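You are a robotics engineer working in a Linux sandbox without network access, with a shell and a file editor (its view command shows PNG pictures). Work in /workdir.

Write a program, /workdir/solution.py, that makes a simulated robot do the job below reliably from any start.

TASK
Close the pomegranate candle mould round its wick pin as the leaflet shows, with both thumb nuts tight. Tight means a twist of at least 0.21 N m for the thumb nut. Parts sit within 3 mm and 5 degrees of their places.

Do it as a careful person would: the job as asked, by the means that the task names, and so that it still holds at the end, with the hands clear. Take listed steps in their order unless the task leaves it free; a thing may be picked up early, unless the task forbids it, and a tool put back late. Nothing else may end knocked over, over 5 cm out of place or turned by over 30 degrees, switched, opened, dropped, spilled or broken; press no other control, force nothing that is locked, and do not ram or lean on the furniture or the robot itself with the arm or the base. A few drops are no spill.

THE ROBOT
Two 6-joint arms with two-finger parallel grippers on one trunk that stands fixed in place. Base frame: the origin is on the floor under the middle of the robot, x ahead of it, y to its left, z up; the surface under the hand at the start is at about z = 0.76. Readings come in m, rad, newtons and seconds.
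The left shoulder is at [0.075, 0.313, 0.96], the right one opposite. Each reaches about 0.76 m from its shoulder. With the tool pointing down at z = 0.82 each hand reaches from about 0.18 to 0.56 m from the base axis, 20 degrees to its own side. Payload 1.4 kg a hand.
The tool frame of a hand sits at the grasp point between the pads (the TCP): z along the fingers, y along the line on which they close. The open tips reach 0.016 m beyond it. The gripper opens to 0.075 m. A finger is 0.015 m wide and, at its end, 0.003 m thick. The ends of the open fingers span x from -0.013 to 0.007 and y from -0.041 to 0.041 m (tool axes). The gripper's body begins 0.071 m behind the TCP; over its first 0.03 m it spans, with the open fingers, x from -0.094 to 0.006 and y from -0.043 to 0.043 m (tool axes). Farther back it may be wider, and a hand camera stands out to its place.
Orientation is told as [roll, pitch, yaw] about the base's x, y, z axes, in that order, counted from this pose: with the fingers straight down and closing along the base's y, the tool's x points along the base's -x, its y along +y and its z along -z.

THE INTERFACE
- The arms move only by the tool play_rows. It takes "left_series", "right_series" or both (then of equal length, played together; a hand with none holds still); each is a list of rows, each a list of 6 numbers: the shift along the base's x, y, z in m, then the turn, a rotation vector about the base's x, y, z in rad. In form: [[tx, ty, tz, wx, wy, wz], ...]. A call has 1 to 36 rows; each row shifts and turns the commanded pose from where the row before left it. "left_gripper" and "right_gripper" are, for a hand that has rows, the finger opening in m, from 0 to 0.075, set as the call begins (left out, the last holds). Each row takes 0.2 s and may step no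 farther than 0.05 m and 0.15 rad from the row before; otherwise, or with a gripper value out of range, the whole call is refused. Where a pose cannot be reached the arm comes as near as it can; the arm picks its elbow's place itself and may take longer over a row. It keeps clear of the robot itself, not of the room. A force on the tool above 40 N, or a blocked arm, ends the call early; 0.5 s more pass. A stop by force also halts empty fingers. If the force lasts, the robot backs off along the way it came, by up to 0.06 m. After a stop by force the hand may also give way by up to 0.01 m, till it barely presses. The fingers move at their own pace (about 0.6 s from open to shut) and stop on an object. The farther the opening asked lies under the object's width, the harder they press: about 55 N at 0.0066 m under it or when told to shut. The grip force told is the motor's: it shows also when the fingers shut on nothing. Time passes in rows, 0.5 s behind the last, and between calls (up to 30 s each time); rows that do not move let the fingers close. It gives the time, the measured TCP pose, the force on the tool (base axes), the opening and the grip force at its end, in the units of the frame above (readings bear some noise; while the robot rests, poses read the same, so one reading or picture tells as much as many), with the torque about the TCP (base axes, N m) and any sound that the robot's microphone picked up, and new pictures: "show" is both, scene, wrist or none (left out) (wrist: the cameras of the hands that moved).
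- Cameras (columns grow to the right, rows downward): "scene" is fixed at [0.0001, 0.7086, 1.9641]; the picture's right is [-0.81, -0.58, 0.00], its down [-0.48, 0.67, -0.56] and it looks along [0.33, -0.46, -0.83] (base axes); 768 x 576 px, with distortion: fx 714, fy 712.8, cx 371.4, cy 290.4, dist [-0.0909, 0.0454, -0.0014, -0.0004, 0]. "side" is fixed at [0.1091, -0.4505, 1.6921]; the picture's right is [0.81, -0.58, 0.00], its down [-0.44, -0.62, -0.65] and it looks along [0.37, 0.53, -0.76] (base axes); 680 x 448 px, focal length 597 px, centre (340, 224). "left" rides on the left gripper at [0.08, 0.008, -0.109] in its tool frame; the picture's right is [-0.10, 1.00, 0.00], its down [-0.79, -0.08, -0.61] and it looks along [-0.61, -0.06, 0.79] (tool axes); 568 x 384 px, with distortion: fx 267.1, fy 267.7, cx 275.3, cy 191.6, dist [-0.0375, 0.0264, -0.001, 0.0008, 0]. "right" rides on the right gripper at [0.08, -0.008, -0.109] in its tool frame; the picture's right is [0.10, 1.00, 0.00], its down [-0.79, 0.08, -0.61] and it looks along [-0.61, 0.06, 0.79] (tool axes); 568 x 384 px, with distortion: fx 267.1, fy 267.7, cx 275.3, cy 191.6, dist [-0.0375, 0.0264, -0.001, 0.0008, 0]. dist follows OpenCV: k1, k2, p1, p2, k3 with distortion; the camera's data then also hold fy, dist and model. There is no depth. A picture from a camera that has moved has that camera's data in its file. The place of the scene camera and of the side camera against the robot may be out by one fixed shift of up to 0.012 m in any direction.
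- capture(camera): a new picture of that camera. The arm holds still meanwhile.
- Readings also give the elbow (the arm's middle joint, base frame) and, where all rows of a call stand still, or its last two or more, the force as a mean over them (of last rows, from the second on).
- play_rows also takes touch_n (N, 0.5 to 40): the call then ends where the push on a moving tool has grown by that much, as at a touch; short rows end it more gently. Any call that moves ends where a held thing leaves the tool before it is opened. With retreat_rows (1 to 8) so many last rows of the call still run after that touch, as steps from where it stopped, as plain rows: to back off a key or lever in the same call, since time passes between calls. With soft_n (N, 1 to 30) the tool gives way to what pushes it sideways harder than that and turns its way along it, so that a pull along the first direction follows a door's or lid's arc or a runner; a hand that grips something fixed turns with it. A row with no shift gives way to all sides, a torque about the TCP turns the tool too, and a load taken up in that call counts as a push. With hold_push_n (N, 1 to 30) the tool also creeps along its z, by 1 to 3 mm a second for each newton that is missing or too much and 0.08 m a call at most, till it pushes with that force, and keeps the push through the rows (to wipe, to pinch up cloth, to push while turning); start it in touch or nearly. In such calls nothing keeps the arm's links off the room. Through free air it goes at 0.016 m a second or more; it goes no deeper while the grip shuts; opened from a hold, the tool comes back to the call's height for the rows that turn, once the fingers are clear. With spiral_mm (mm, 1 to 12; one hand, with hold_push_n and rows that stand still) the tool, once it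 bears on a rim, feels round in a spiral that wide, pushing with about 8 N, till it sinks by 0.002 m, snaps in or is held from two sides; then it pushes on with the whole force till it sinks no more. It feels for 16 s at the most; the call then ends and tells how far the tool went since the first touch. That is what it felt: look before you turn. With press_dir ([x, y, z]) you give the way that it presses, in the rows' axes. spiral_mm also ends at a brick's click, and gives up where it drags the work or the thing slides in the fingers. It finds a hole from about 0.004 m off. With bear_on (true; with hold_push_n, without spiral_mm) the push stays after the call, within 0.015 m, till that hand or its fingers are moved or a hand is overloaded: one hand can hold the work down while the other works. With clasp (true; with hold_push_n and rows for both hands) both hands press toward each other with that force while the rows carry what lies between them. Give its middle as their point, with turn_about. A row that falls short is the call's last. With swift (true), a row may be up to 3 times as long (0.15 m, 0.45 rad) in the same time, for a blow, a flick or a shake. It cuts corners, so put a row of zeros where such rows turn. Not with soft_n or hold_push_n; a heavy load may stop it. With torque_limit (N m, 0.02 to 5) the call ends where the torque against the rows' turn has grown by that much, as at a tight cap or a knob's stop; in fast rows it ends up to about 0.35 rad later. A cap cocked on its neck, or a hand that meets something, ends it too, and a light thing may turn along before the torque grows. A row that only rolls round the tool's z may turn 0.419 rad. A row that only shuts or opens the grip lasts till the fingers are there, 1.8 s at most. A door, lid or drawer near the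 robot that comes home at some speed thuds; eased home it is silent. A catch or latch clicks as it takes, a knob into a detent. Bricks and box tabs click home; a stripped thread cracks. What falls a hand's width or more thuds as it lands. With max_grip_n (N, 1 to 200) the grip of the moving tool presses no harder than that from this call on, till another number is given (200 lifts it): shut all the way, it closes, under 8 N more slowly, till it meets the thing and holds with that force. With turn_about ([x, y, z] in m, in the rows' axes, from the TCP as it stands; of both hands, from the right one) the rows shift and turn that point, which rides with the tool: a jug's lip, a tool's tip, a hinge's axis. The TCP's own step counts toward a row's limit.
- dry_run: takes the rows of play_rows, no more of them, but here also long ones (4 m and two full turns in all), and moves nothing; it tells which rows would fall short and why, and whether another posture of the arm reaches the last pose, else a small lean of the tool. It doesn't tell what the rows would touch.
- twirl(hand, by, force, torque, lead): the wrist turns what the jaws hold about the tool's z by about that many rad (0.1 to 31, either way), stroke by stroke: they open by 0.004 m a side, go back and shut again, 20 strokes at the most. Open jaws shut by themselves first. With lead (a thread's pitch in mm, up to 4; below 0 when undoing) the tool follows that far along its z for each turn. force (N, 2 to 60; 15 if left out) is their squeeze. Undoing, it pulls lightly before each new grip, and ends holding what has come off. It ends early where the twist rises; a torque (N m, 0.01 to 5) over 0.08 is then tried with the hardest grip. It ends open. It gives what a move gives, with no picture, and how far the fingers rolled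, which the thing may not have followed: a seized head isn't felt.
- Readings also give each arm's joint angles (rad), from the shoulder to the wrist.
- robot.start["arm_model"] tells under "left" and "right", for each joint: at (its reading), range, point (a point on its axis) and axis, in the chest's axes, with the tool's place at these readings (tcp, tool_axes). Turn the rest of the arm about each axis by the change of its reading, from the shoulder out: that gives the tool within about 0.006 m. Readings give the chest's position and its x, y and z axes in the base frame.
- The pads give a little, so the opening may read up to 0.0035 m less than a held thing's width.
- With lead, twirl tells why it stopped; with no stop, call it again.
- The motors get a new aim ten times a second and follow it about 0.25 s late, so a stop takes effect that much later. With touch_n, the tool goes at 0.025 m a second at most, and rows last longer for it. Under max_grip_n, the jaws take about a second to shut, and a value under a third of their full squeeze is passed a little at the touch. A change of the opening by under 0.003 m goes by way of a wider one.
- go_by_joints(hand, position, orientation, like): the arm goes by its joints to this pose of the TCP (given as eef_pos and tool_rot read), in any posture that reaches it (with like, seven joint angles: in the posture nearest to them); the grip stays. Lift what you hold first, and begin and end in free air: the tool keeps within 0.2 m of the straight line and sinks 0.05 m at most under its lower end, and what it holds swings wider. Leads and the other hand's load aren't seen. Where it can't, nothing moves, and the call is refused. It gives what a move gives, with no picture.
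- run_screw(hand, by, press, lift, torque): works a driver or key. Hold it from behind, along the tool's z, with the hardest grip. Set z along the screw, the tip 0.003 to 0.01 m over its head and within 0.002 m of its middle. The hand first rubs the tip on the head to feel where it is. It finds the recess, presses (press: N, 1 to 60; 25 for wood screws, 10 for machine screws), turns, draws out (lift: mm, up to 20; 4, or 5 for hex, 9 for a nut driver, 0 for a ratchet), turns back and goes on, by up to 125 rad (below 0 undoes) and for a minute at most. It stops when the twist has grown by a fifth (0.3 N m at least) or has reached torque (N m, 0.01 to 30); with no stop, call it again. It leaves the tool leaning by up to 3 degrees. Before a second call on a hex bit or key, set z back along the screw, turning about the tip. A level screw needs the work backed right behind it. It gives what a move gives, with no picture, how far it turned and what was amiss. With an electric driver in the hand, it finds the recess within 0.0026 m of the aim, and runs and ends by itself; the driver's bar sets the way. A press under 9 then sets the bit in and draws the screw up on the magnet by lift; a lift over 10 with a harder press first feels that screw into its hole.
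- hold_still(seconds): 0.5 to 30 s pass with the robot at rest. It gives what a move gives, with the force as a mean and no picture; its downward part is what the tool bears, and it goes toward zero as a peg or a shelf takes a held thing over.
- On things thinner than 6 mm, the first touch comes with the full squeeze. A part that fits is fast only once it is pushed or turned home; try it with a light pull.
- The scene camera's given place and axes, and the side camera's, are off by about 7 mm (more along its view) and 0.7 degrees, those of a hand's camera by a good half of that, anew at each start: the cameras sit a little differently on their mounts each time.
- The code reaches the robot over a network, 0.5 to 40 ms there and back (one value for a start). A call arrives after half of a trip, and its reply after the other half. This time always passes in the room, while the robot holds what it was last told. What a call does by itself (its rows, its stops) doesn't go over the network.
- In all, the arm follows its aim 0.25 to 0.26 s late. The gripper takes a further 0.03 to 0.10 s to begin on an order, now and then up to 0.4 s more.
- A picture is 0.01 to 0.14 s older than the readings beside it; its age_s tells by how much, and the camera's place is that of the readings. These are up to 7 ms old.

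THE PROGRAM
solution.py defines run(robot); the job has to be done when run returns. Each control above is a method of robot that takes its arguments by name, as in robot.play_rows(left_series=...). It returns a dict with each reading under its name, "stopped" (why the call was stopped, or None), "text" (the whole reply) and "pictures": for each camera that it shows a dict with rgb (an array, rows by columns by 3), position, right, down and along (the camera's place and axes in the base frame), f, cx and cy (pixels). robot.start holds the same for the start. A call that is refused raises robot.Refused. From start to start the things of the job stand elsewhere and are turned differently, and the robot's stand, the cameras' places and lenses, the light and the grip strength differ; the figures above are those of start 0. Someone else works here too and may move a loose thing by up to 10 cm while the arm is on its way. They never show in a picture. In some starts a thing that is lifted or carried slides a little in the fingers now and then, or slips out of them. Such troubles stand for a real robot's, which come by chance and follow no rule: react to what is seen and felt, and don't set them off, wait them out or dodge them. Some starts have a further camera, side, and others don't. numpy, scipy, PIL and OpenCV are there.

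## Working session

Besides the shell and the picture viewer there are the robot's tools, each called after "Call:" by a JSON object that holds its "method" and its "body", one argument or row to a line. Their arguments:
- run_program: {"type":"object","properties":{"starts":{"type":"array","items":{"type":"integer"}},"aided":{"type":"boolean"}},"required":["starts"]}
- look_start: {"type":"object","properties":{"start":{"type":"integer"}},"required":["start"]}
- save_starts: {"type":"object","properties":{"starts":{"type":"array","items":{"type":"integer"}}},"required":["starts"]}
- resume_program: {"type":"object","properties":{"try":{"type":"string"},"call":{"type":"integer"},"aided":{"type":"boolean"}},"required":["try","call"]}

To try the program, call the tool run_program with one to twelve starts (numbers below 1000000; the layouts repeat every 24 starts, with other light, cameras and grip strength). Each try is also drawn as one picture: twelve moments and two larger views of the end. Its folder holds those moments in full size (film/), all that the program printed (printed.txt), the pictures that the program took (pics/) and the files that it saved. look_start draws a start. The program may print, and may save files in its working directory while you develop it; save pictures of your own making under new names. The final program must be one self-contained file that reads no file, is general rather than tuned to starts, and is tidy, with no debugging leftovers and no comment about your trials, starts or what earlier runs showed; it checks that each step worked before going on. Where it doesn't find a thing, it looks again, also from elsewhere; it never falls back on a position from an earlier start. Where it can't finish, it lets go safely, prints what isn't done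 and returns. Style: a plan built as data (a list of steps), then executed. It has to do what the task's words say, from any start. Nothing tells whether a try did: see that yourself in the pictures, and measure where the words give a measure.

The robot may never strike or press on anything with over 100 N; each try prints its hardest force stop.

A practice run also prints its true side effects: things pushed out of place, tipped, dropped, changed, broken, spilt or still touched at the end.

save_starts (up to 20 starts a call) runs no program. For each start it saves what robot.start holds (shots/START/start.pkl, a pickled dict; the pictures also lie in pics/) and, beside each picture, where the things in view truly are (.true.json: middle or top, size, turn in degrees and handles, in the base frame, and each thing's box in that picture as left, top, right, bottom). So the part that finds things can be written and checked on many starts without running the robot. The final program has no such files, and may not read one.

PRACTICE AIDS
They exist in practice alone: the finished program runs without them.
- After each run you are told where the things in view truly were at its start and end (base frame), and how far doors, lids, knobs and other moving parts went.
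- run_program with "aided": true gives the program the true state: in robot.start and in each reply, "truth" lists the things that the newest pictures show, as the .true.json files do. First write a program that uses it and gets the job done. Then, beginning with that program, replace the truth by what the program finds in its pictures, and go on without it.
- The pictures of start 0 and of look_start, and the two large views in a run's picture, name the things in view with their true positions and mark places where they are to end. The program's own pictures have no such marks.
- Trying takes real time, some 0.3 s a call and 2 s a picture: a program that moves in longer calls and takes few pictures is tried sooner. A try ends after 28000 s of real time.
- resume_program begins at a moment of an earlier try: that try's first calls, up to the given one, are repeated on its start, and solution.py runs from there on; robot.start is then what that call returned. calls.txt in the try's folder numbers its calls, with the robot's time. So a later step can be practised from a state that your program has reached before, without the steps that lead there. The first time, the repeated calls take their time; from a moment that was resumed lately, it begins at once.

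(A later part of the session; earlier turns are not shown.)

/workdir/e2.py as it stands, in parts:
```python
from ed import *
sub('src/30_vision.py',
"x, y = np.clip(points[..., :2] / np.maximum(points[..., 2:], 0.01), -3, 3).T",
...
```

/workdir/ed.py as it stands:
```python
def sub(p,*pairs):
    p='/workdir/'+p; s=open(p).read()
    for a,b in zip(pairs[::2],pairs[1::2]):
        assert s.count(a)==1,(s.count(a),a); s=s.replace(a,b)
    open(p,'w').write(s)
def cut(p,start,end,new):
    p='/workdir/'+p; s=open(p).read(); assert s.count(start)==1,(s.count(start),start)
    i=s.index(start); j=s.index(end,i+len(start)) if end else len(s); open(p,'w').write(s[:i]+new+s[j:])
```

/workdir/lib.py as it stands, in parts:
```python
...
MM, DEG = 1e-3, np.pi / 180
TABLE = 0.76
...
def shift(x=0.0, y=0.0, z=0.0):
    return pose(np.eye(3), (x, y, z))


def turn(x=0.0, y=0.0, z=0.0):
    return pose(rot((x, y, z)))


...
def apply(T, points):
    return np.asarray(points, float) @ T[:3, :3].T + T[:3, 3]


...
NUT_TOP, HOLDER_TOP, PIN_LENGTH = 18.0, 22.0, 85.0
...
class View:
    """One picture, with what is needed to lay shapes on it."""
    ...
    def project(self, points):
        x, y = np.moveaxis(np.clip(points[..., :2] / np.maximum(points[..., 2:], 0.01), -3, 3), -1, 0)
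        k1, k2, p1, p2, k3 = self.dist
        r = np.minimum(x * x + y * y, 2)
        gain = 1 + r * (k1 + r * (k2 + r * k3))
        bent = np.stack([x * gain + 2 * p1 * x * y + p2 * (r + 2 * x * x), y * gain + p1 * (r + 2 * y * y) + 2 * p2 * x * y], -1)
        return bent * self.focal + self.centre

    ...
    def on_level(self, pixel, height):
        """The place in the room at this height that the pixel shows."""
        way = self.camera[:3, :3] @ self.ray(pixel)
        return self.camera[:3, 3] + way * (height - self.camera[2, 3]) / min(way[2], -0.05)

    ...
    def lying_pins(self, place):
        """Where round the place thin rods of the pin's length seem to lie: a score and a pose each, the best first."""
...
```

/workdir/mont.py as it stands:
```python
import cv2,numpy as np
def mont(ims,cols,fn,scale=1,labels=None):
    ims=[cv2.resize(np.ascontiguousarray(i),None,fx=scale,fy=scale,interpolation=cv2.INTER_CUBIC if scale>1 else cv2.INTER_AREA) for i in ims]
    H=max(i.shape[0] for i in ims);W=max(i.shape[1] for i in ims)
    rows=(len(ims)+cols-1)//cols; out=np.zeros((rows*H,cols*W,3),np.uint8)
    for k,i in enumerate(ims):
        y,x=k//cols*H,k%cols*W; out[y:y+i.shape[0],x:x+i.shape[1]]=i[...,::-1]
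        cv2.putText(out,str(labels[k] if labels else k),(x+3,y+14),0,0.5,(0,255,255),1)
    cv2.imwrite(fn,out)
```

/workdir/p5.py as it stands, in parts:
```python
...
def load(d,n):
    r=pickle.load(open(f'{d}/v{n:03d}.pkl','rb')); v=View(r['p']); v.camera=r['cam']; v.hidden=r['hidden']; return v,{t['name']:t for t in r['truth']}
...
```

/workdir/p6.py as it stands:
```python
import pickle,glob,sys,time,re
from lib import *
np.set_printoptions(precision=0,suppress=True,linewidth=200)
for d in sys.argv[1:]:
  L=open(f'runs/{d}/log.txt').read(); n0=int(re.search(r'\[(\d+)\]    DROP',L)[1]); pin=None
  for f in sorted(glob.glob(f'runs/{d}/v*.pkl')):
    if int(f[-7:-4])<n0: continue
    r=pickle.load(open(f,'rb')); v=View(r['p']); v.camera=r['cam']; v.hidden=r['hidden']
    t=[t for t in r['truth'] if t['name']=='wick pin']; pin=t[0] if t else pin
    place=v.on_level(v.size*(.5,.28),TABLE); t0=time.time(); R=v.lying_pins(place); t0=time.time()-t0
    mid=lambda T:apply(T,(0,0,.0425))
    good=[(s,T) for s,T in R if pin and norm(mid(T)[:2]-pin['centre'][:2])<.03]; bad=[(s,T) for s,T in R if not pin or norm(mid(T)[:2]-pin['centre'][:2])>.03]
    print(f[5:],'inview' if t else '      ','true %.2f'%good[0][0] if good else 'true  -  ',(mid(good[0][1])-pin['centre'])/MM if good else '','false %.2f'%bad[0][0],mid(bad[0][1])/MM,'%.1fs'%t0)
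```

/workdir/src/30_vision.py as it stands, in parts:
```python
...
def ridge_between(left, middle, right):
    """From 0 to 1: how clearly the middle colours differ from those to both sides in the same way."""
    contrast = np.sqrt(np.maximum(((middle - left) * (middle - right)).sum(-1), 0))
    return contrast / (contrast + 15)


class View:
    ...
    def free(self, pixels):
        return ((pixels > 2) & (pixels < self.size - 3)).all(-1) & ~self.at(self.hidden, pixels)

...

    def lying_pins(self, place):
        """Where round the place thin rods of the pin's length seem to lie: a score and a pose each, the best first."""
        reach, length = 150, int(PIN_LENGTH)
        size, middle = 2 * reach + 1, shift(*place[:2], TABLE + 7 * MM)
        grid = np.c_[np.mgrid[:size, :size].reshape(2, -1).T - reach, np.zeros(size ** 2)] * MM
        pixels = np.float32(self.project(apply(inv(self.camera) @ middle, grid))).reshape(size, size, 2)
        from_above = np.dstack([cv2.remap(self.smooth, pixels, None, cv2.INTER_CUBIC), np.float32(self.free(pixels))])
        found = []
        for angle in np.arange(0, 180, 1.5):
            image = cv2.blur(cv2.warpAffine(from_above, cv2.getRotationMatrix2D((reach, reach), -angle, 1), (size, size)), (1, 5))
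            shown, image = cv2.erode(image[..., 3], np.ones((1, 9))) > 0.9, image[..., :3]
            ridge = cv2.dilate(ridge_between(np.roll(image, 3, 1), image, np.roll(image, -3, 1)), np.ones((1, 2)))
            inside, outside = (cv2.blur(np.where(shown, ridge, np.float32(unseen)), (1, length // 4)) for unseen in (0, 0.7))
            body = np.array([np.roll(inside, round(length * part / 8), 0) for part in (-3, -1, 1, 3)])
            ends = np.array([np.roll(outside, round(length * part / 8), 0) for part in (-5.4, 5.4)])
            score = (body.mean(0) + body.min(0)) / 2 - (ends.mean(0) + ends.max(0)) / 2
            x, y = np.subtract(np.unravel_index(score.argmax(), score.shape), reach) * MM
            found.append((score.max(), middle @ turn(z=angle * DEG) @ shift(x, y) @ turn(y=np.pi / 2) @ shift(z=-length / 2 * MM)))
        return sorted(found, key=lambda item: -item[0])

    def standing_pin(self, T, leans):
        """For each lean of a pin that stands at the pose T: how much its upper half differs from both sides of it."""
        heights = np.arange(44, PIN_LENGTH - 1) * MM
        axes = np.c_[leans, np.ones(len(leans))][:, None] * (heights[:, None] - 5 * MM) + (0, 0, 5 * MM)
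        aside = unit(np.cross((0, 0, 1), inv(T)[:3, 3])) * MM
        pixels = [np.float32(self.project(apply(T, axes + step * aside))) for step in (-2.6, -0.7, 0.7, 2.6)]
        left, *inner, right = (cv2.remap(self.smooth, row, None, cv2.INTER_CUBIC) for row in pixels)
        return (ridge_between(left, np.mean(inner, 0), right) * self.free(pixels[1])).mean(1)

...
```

```bash
cd /workdir; cat > p7.py <<'E'
import pickle,glob,sys,re
from lib import *
from mont import mont
ims=[];names=[]
for k in sys.argv[1:]:
    d,n=k.split('/'); r=pickle.load(open(f'runs/029_start{d}/v{n}.pkl','rb')); v=View(r['p']); v.camera=r['cam']; v.hidden=r['hidden']
    place=v.on_level(v.size*(.5,.28),TABLE); R=v.lying_pins(place)
    im=cv2.resize(v.rgb,None,fx=1.5,fy=1.5,interpolation=cv2.INTER_CUBIC); seen=[]
    for s,T in R:
        m=apply(T,(0,0,.0425))
        if all(norm(m-o)>.02 for o in seen) and len(seen)<3:
            seen.append(m); u=(v.project(apply(inv(v.camera)@T,[(0,0,0),(0,0,.085)]))*1.5).astype(int)
            for q in u: cv2.circle(im,tuple(q),5,[(0,255,0),(255,0,0),(0,0,255)][len(seen)-1],1)
    ims.append(im[::-1,::-1].copy()); names.append(k)
mont(ims,2,'v/a.png',1.0,names)
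E
python3 p7.py 1/141 1/144 7/145 7/148 8/133 8/142
```

```text
(no output)
```

View /workdir/v/a.png

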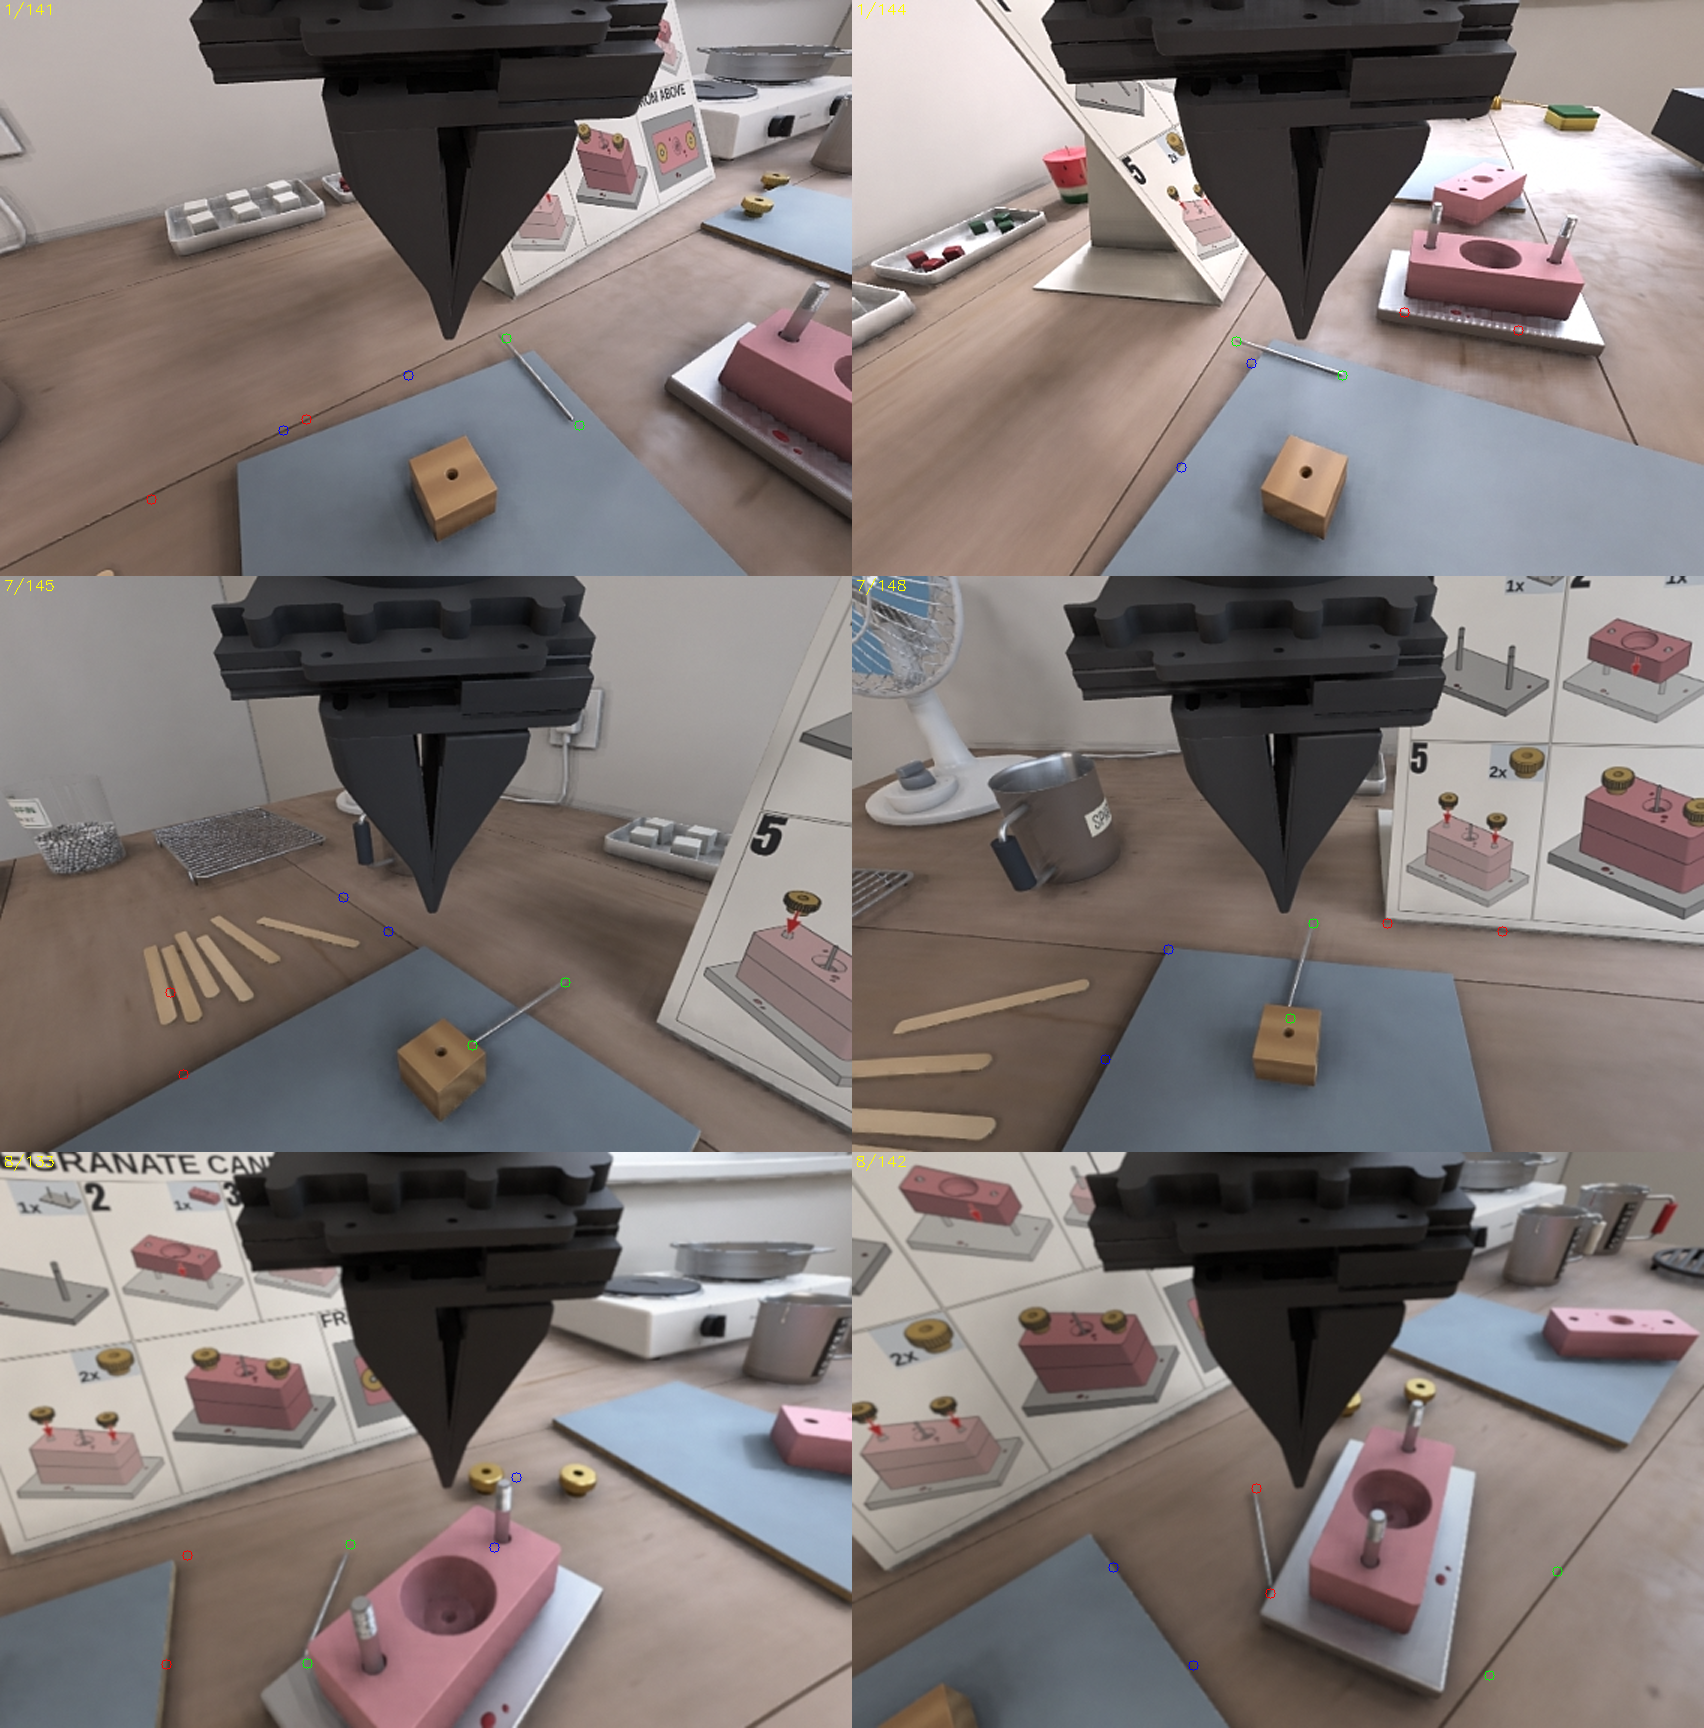

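```bash
cd /workdir; PYTHONPATH=. python3 - <<'E'
from ed import *
sub('src/30_vision.py',"""            inside, outside = (cv2.blur(np.where(shown, ridge, np.float32(unseen)), (1, length // 4)) for unseen in (0, 0.7))
""","""            inside, outside = (cv2.blur(np.where(shown, ridge, np.float32(unseen)), (1, length // 4)) for unseen in (0, 0.7))
            outside = cv2.dilate(outside, np.ones((1, 9)))
""")
E
sh build.sh; python3 p6.py 029_start1 029_start7 029_start8 2>&1 | cut -c1-150 | head -80
```

```text
029_start1/v128.pkl inview true  -    false 0.30 [772. 418. 767.] 0.6s
029_start1/v135.pkl inview true  -    false 0.35 [430. 406. 767.] 0.6s
029_start1/v138.pkl inview true 0.38 [10.  9. -3.] false 0.40 [576. 418. 767.] 0.6s
029_start1/v141.pkl inview true 0.63 [ 5.  6. -3.] false 0.26 [743. 334. 767.] 0.6s
029_start1/v144.pkl inview true 0.73 [ 8.  7. -3.] false 0.53 [486. 102. 767.] 0.6s
029_start1/v147.pkl inview true 0.68 [ 6.  7. -3.] false 0.59 [535.  65. 767.] 0.6s
029_start1/v151.pkl inview true  -    false 0.37 [627.   3. 767.] 0.6s
029_start7/v145.pkl inview true 0.71 [ 8. -8. -3.] false 0.35 [586. 378. 767.] 0.6s
029_start7/v148.pkl inview true 0.58 [ 4. -7. -3.] false 0.48 [687. 113. 767.] 0.6s
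029_start7/v151.pkl inview true 0.41 [  7. -10.  -3.] false 0.60 [635.  64. 767.] 0.6s
029_start7/v154.pkl inview true 0.52 [ 8. -7. -3.] false 0.36 [718. 157. 767.] 0.6s
029_start7/v157.pkl inview true 0.28 [-8. -9. -3.] false 0.46 [641. 359. 767.] 0.6s
029_start7/v160.pkl inview true  -    false 0.56 [512. 389. 767.] 0.6s
029_start7/v163.pkl inview true  -    false 0.48 [1008.  214.  767.] 0.6s
029_start7/v166.pkl inview true  -    false 0.42 [839.   8. 767.] 0.6s
029_start7/v169.pkl inview true  -    false 0.49 [793. 122. 767.] 0.6s
029_start7/v172.pkl inview true  -    false 0.76 [601. 101. 767.] 0.6s
029_start7/v175.pkl inview true  -    false 0.75 [593. 100. 767.] 0.6s
029_start7/v184.pkl inview true  -    false 0.53 [682. -12. 767.] 0.6s
029_start8/v123.pkl inview true  -    false 0.37 [674. 226. 767.] 0.6s
029_start8/v130.pkl inview true 0.32 [-5. 26.  6.] false 0.54 [572. -89. 767.] 0.6s
029_start8/v133.pkl inview true 0.51 [10. -4.  6.] false 0.36 [ 547. -137.  767.] 0.7s
029_start8/v136.pkl inview true  -    false 0.32 [ 643. -182.  767.] 0.7s
029_start8/v139.pkl inview true  -    false 0.37 [ 511. -134.  767.] 0.7s
029_start8/v142.pkl inview true 0.63 [ 5. -5.  6.] false 0.33 [ 467. -143.  767.] 0.6s
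```

```bash
cd /workdir; python3 p7.py 7/172 7/175 7/151 1/147 7/160 8/130
```

```text
(no output)
```

View /workdir/v/a.png

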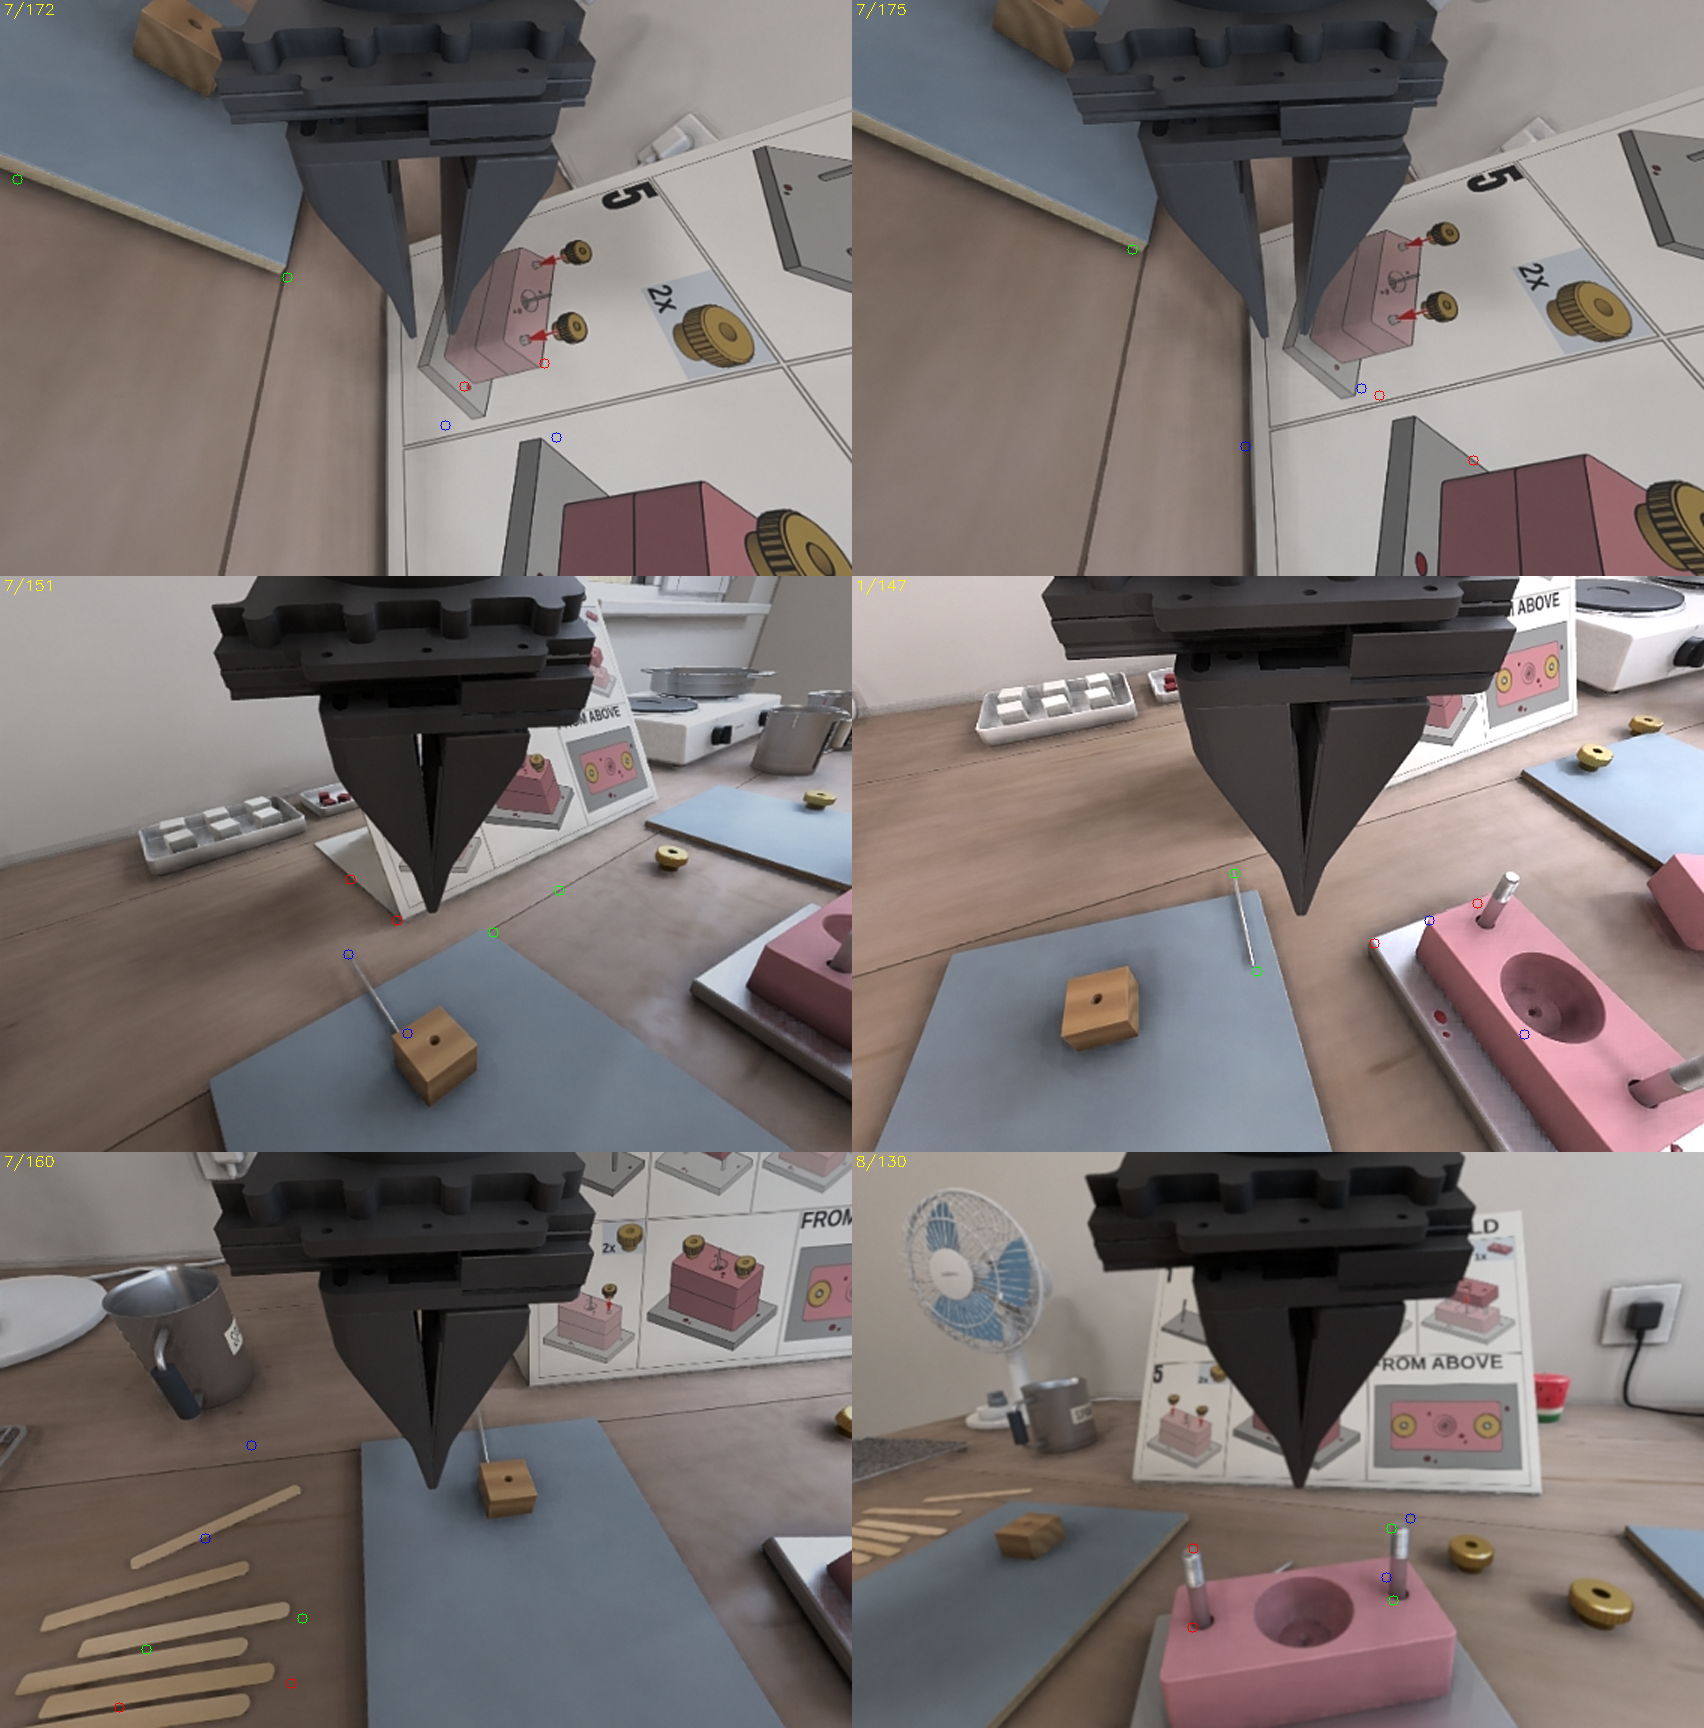

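```bash
cd /workdir; PYTHONPATH=. python3 - <<'E'
from ed import *
cut('src/30_vision.py','    def lying_pins(self, place):','    def standing_pin','''    def lying_pins(self, place):
        """Poses round the place at which bright thin rods of the pin's length lie, the clearest first."""
        reach, length = 150, int(PIN_LENGTH)
        size, middle = 2 * reach + 1, shift(*place[:2], TABLE + 7 * MM)
        grid = np.c_[np.mgrid[:size, :size].reshape(2, -1).T - reach, np.zeros(size ** 2)] * MM
        pixels = np.float32(self.project(apply(inv(self.camera) @ middle, grid))).reshape(size, size, 2)
        from_above = np.dstack([cv2.remap(self.smooth, pixels, None, cv2.INTER_CUBIC), np.float32(self.free(pixels))])
        found = []
        for angle in np.arange(0, 180, 1.5):
            image = cv2.blur(cv2.warpAffine(from_above, cv2.getRotationMatrix2D((reach, reach), -angle, 1), (size, size)), (1, 5))
            shown, image = cv2.erode(image[..., 3], np.ones((1, 9))) > 0.9, image[..., :3]
            left, right = (np.minimum(np.roll(image, step, 1), image) for step in (3, -3))
            ridge = cv2.dilate(ridge_between(left, image, right), np.ones((1, 2)))
            inside, outside = (cv2.blur(np.where(shown, ridge, np.float32(unseen)), (1, length // 4)) for unseen in (0, 0.7))
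            outside = cv2.dilate(outside, np.ones((1, 9)))
            body = np.array([np.roll(inside, round(length * part / 8), 0) for part in (-3, -1, 1, 3)])
            ends = np.array([np.roll(outside, round(length * part / 8), 0) for part in (-5.4, 5.4)])
            score = (body.mean(0) + body.min(0)) / 2 - (ends.mean(0) + ends.max(0)) / 2
            x, y = np.subtract(np.unravel_index(score.argmax(), score.shape), reach) * MM
            found.append((score.max(), middle @ turn(z=angle * DEG) @ shift(x, y) @ turn(y=np.pi / 2) @ shift(z=-length / 2 * MM)))
        return sorted(found, key=lambda item: -item[0])

''')
E
sh build.sh; python3 p6.py 029_start1 029_start7 029_start8 2>&1 | cut -c1-150 | head -80
```

```text
029_start1/v128.pkl inview true 0.10 [  17.   -3. -151.] false 0.29 [773. 418. 767.] 0.7s
029_start1/v135.pkl inview true  -    false 0.34 [430. 406. 767.] 0.7s
029_start1/v138.pkl inview true 0.38 [13.  7. -3.] false 0.35 [504. 449. 767.] 0.7s
029_start1/v141.pkl inview true 0.66 [ 4.  6. -3.] false 0.23 [492. 106. 767.] 0.7s
029_start1/v144.pkl inview true 0.71 [ 8.  4. -3.] false 0.54 [486. 102. 767.] 0.7s
029_start1/v147.pkl inview true 0.72 [ 7.  6. -3.] false 0.60 [535.  65. 767.] 0.7s
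029_start1/v151.pkl inview true  -    false 0.25 [642.  64. 767.] 0.7s
029_start7/v145.pkl inview true 0.71 [ 7. -7. -3.] false 0.36 [760. 199. 767.] 0.7s
029_start7/v148.pkl inview true 0.51 [ 4. -7. -3.] false 0.45 [696. 110. 767.] 0.7s
029_start7/v151.pkl inview true 0.39 [ 5. -9. -3.] false 0.20 [639.  67. 767.] 0.7s
029_start7/v154.pkl inview true 0.56 [-0. -9. -3.] false 0.28 [748. 272. 767.] 0.8s
029_start7/v157.pkl inview true 0.13 [-6. -5. -3.] false 0.22 [615. 306. 767.] 0.7s
029_start7/v160.pkl inview true  -    false 0.40 [617. 408. 767.] 0.7s
029_start7/v163.pkl inview true  -    false 0.42 [1046.  189.  767.] 0.7s
029_start7/v166.pkl inview true  -    false 0.27 [808.  94. 767.] 0.7s
029_start7/v169.pkl inview true  -    false 0.23 [896.  94. 767.] 0.7s
029_start7/v172.pkl inview true  -    false 0.63 [601. 106. 767.] 0.7s
029_start7/v175.pkl inview true  -    false 0.41 [592. 107. 767.] 0.7s
029_start7/v184.pkl inview true  -    false 0.53 [683. -11. 767.] 0.7s
029_start8/v123.pkl inview true  -    false 0.35 [673. 226. 767.] 0.7s
029_start8/v130.pkl inview true 0.26 [-7. 26.  6.] false 0.33 [518.  37. 767.] 0.7s
029_start8/v133.pkl inview true 0.56 [ 8. -4.  6.] false 0.26 [675.  32. 767.] 0.7s
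029_start8/v136.pkl inview true  -    false 0.33 [ 643. -183.  767.] 0.7s
029_start8/v139.pkl inview true  -    false 0.25 [ 297. -247.  767.] 0.7s
029_start8/v142.pkl inview true 0.66 [ 6. -5.  6.] false 0.28 [404. -53. 767.] 0.8s
```

```bash
cd /workdir; L=runs/029_start28/log.txt; n=$(grep -n "put the lower half" $L | head -1 | cut -d: -f1); sed -n "$n,+60p" $L | cut -c1-190; ls runs/029_start28 | head -20; ls runs/029_start28/film
```

```text
[69] == STEP put the lower half over the studs 122s
[69]  grasp lower mould half left lean30 [-20.   0.  30.] (-0.32, 0.07500000000000001) 0.7s
[73]  look l [643.8 210.9 863.2]
[73]     lower mou m0.82 s0.72 [-0.6 -0.5  1.   0.6  0.2 -0.1] sur0.8 err[ 13.2 -13.2  -1.9] tilt 0.2/0
[74]   line z835.1 T lag[-1.5  0.1 -1.5 -0.   0.5  0.1] F[-2.   0.1  0.9] Tz-0.01 w74.9 e45
[76]  look l [642.  209.4 835.1]
[76]     lower mou m0.76 s0.86 [ 0.8 -0.4  0.2 -0.  -0.2  0.1] sur1.5 err[ 14.2 -12.3  -1.7] tilt 0.3/0
[77]   line z816.7 T lag[ 0.7 -0.4 -0.  -0.1  0.4  0. ] F[-0.2 -0.1  1.5] Tz0.05 w74.9 e46
[79]  look l [645.1 209.7 816.7]
[79]     lower mou m0.76 s0.93 [ 0.5 -0.2 -0.2 -0.1  0.1  0.1] sur1.5 err[ 14.5 -12.   -1.6] tilt 0.4/0
[80]   line z800.9 T lag[-2.  -0.1 -2.8 -0.1 -0.1 -0.2] F[ 2.4 -0.4  0.7] Tz0.00 w74.9 e51
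[82]   line z799.4 T lag[ 3.  -1.   2.7 -0.2 -0.5 -0.3] F[-4.1  0.4  1.1] Tz0.02 w74.9 e49
[83]   grip w63.2
[84]   line z815.8  lag[-2.2  1.  -5.9  0.1  0.7 -0.1] F[-0.1 -0.1 -3. ] Tz-0.03 w60.3 e47
[90]  look l [637.3 212.2 901.6]
[90]     held m0.11 [0. 0. 0. 0. 0. 0.] w60.3 err[ 26.3 -11.5   7.7] tilt 1.6/5
[90] ##    put aside lower mould half
[92]   line z842.4  lag[ 42.   -2.7  26.4   1.  -13.   -0.4] F[10.5  1.4  9.9] Tz-0.50 w57.7 e115
[99]  look r [ 301.4 -139.8  922.4]
[99]     rec pink [337.8 -71.7] low0:0.86 upp0:0.44 0.6s
[102]  look r [331.2 -77.2 890.5]
[102]     rec pink [336.8 -77.8] low0:0.86 upp0:0.57 0.6s
[102]     lower mou m0.86 s0.99 [ -0.    0.   -0.    5.7 -10.1   0.5] sur3.8 err[ 7.2 -5.8  0.6] tilt 11.2/12
[102]  grasp lower mould half left lean25 [ 0.  0. 30.] (0, 0.07500000000000001) 1.1s
[106]  look l [337.8 -75.  870.3]
[106]     lower mou m0.85 s0.96 [-3.7  0.1  1.3  0.4  0.6 -0.3] sur1.4 err[ 5.9 -8.9  1.3] tilt 11.0/12
[107]   line z843.7 T lag[ 1.1  0.4 -0.3  0.1 -0.1  0. ] F[ 2.  -2.1 -0.2] Tz-0.05 w75.2 e62
[110]  look l [334.7 -78.5 842.9]
[110]     lower mou m0.83 s0.99 [-1.   0.7  0.7 -0.1 -0.  -0.1] sur3.0 err[ 5.6 -9.7  1.6] tilt 10.9/12
[111]   line z825.7 T lag[ 0.3 -0.3  1.3 -0.1 -0.1 -0.1] F[ 1.4 -1.2  1.2] Tz0.01 w75.2 e65
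[113]  look l [334.2 -80.  825.5]
[113]     lower mou m0.83 s1.00 [-1.1  1.5 -0.2 -0.  -0.  -0.2] sur4.0 err[  5.2 -10.4   1.5] tilt 10.9/12
[114]   line z811.3 T lag[ 0.1 -0.4  0.  -0.1 -0.1 -0.1] F[-0.7  1.2  0.2] Tz0.02 w75.2 e66
[116]   line z804.3 T lag[-0.6  0.3 -0.  -0.  -0.1 -0.1] F[-2.   2.3  0.7] Tz-0.01 w75.2 e67
[117]   grip w58.1
[118]   line z823.2  lag[-0.2  0.9 -6.1  0.1  0.3 -0. ] F[ 0.9 -0.5 -4.2] Tz0.03 w58.1 e65
[121]  look l [333.6 -80.3 912.1]
[121]     held m0.80 [ 0.1  0.1 -0.1 -0.2  0.1  0. ] w58.1 err[ 4.1 -8.5  3.6] tilt 11.0/12
[124]  look l [399.6  50.8 899.8]
[124]     held m0.81 [ 0.2  0.2 -0.2 -0.3  0.2  0.1] w58.1 err[  8.3 -10.1   1.1] tilt 1.1/2
[124]     MISS clamp pla m0.13 s0.58 sur5.7
[130]  look l [531.4  14.6 890.6]
[130]     held m0.81 [0. 0. 0. 0. 0. 0.] w58.1 err[ 18.7 -16.7   6. ] tilt 8.5/8
[130]     MISS clamp pla m0.11 s0.73 sur7.1
[130] ## To put the lower half over the studs: the mould isn't where it was.
[135]  look r [421.6 -23.2 890.4]
[135]     spot_plate False
[138]  look r [400.6  83.5 889.4]
[138]     spot_plate False
[141]  look r [ 419.3 -154.4  891.6]
[141]     clamp pla m0.69 s0.54 [-0.1 -0.   1.7  0.5 -0.   0. ] sur1.6 err[  6.4 -11.6  -0.3] tilt 0.0/0
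[141]     spot_plate True
[145]  look l [293.1  32.6 907.8]
[145]     held m0.79 [-0.   0.1  0.   0.  -0.1 -0. ] w58.1 err[ 7.3 -7.1  1. ] tilt 0.8/1
[145]     clamp pla m0.73 s0.44 [ 0.2 -2.5  1.6 -0.1 -0.1 -0.1] sur1.8 err[  6.1 -10.7  -0.1] tilt 0.0/0
[148]   line z899.9 T lag[-0.9  1.2  0.7  0.3  0.2 -0.1] F[ 0.5 -0.3 -1.3] Tz-0.01 w58.1 e72
[150]  look l [322.6 -15.6 899.8]
[150]     held m0.78 [-0.2 -0.   0.3  0.1 -0.2 -0.1] w58.1 err[ 5.7 -9.4  0.9] tilt 0.5/1
[150]     clamp pla m0.80 s0.25 [ 0.5  0.1  0.3  0.2 -0.8  0.5] sur1.6 err[  6.2 -10.4  -0.1] tilt 0.0/0
[151]   line z888.7 T lag[-1.1 -0.4 -1.7  0.2  0.1  0. ] F[ 4.  -2.  -2.2] Tz-0.02 w58.1 e75
[153]   line z885.2 T lag[0.5 0.5 0.9 0.1 0.  0.3] F[ 1.  -1.1 -1.5] Tz0.04 w58.1 e76
calls.txt
film
film.png
log.txt
o001.jpg
o002.jpg
o006.jpg
o009.jpg
o012.jpg
o015.jpg
o018.jpg
o021.jpg
o025.jpg
o028.jpg
o031.jpg
o034.jpg
o037.jpg
o040.jpg
o044.jpg
o047.jpg
00_0s.png
01_21s.png
02_46s.png
03_61s.png
04_83s.png
05_112s.png
06_133s.png
07_173s.png
08_208s.png
09_254s.png
10_326s.png
11_374s.png
```

```bash
cd /workdir; sed -n 84,96p runs/029_start28/calls.txt | cut -c1-400; python3 - <<'E'
import cv2
from mont import mont
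fs=['runs/029_start28/film/05_112s.png','runs/029_start28/film/06_133s.png','runs/029_start28/film/07_173s.png','runs/029_start28/o090.jpg']
mont([cv2.resize(cv2.imread(f),(768,576))[...,::-1] for f in fs],2,'v/a.png',1.0,[f.split('/')[-1] for f in fs])
E
```

```text
84 145.8 s play_rows
85 148.9 s play_rows
86 149.6 s play_rows
87 150.4 s play_rows
88 151.1 s play_rows
89 151.8 s play_rows
90 151.8 s capture
91 159.4 s play_rows
92 161.3 s play_rows
93 163.0 s play_rows
94 164.2 s play_rows
95 166.5 s play_rows
96 173.2 s play_rows
```

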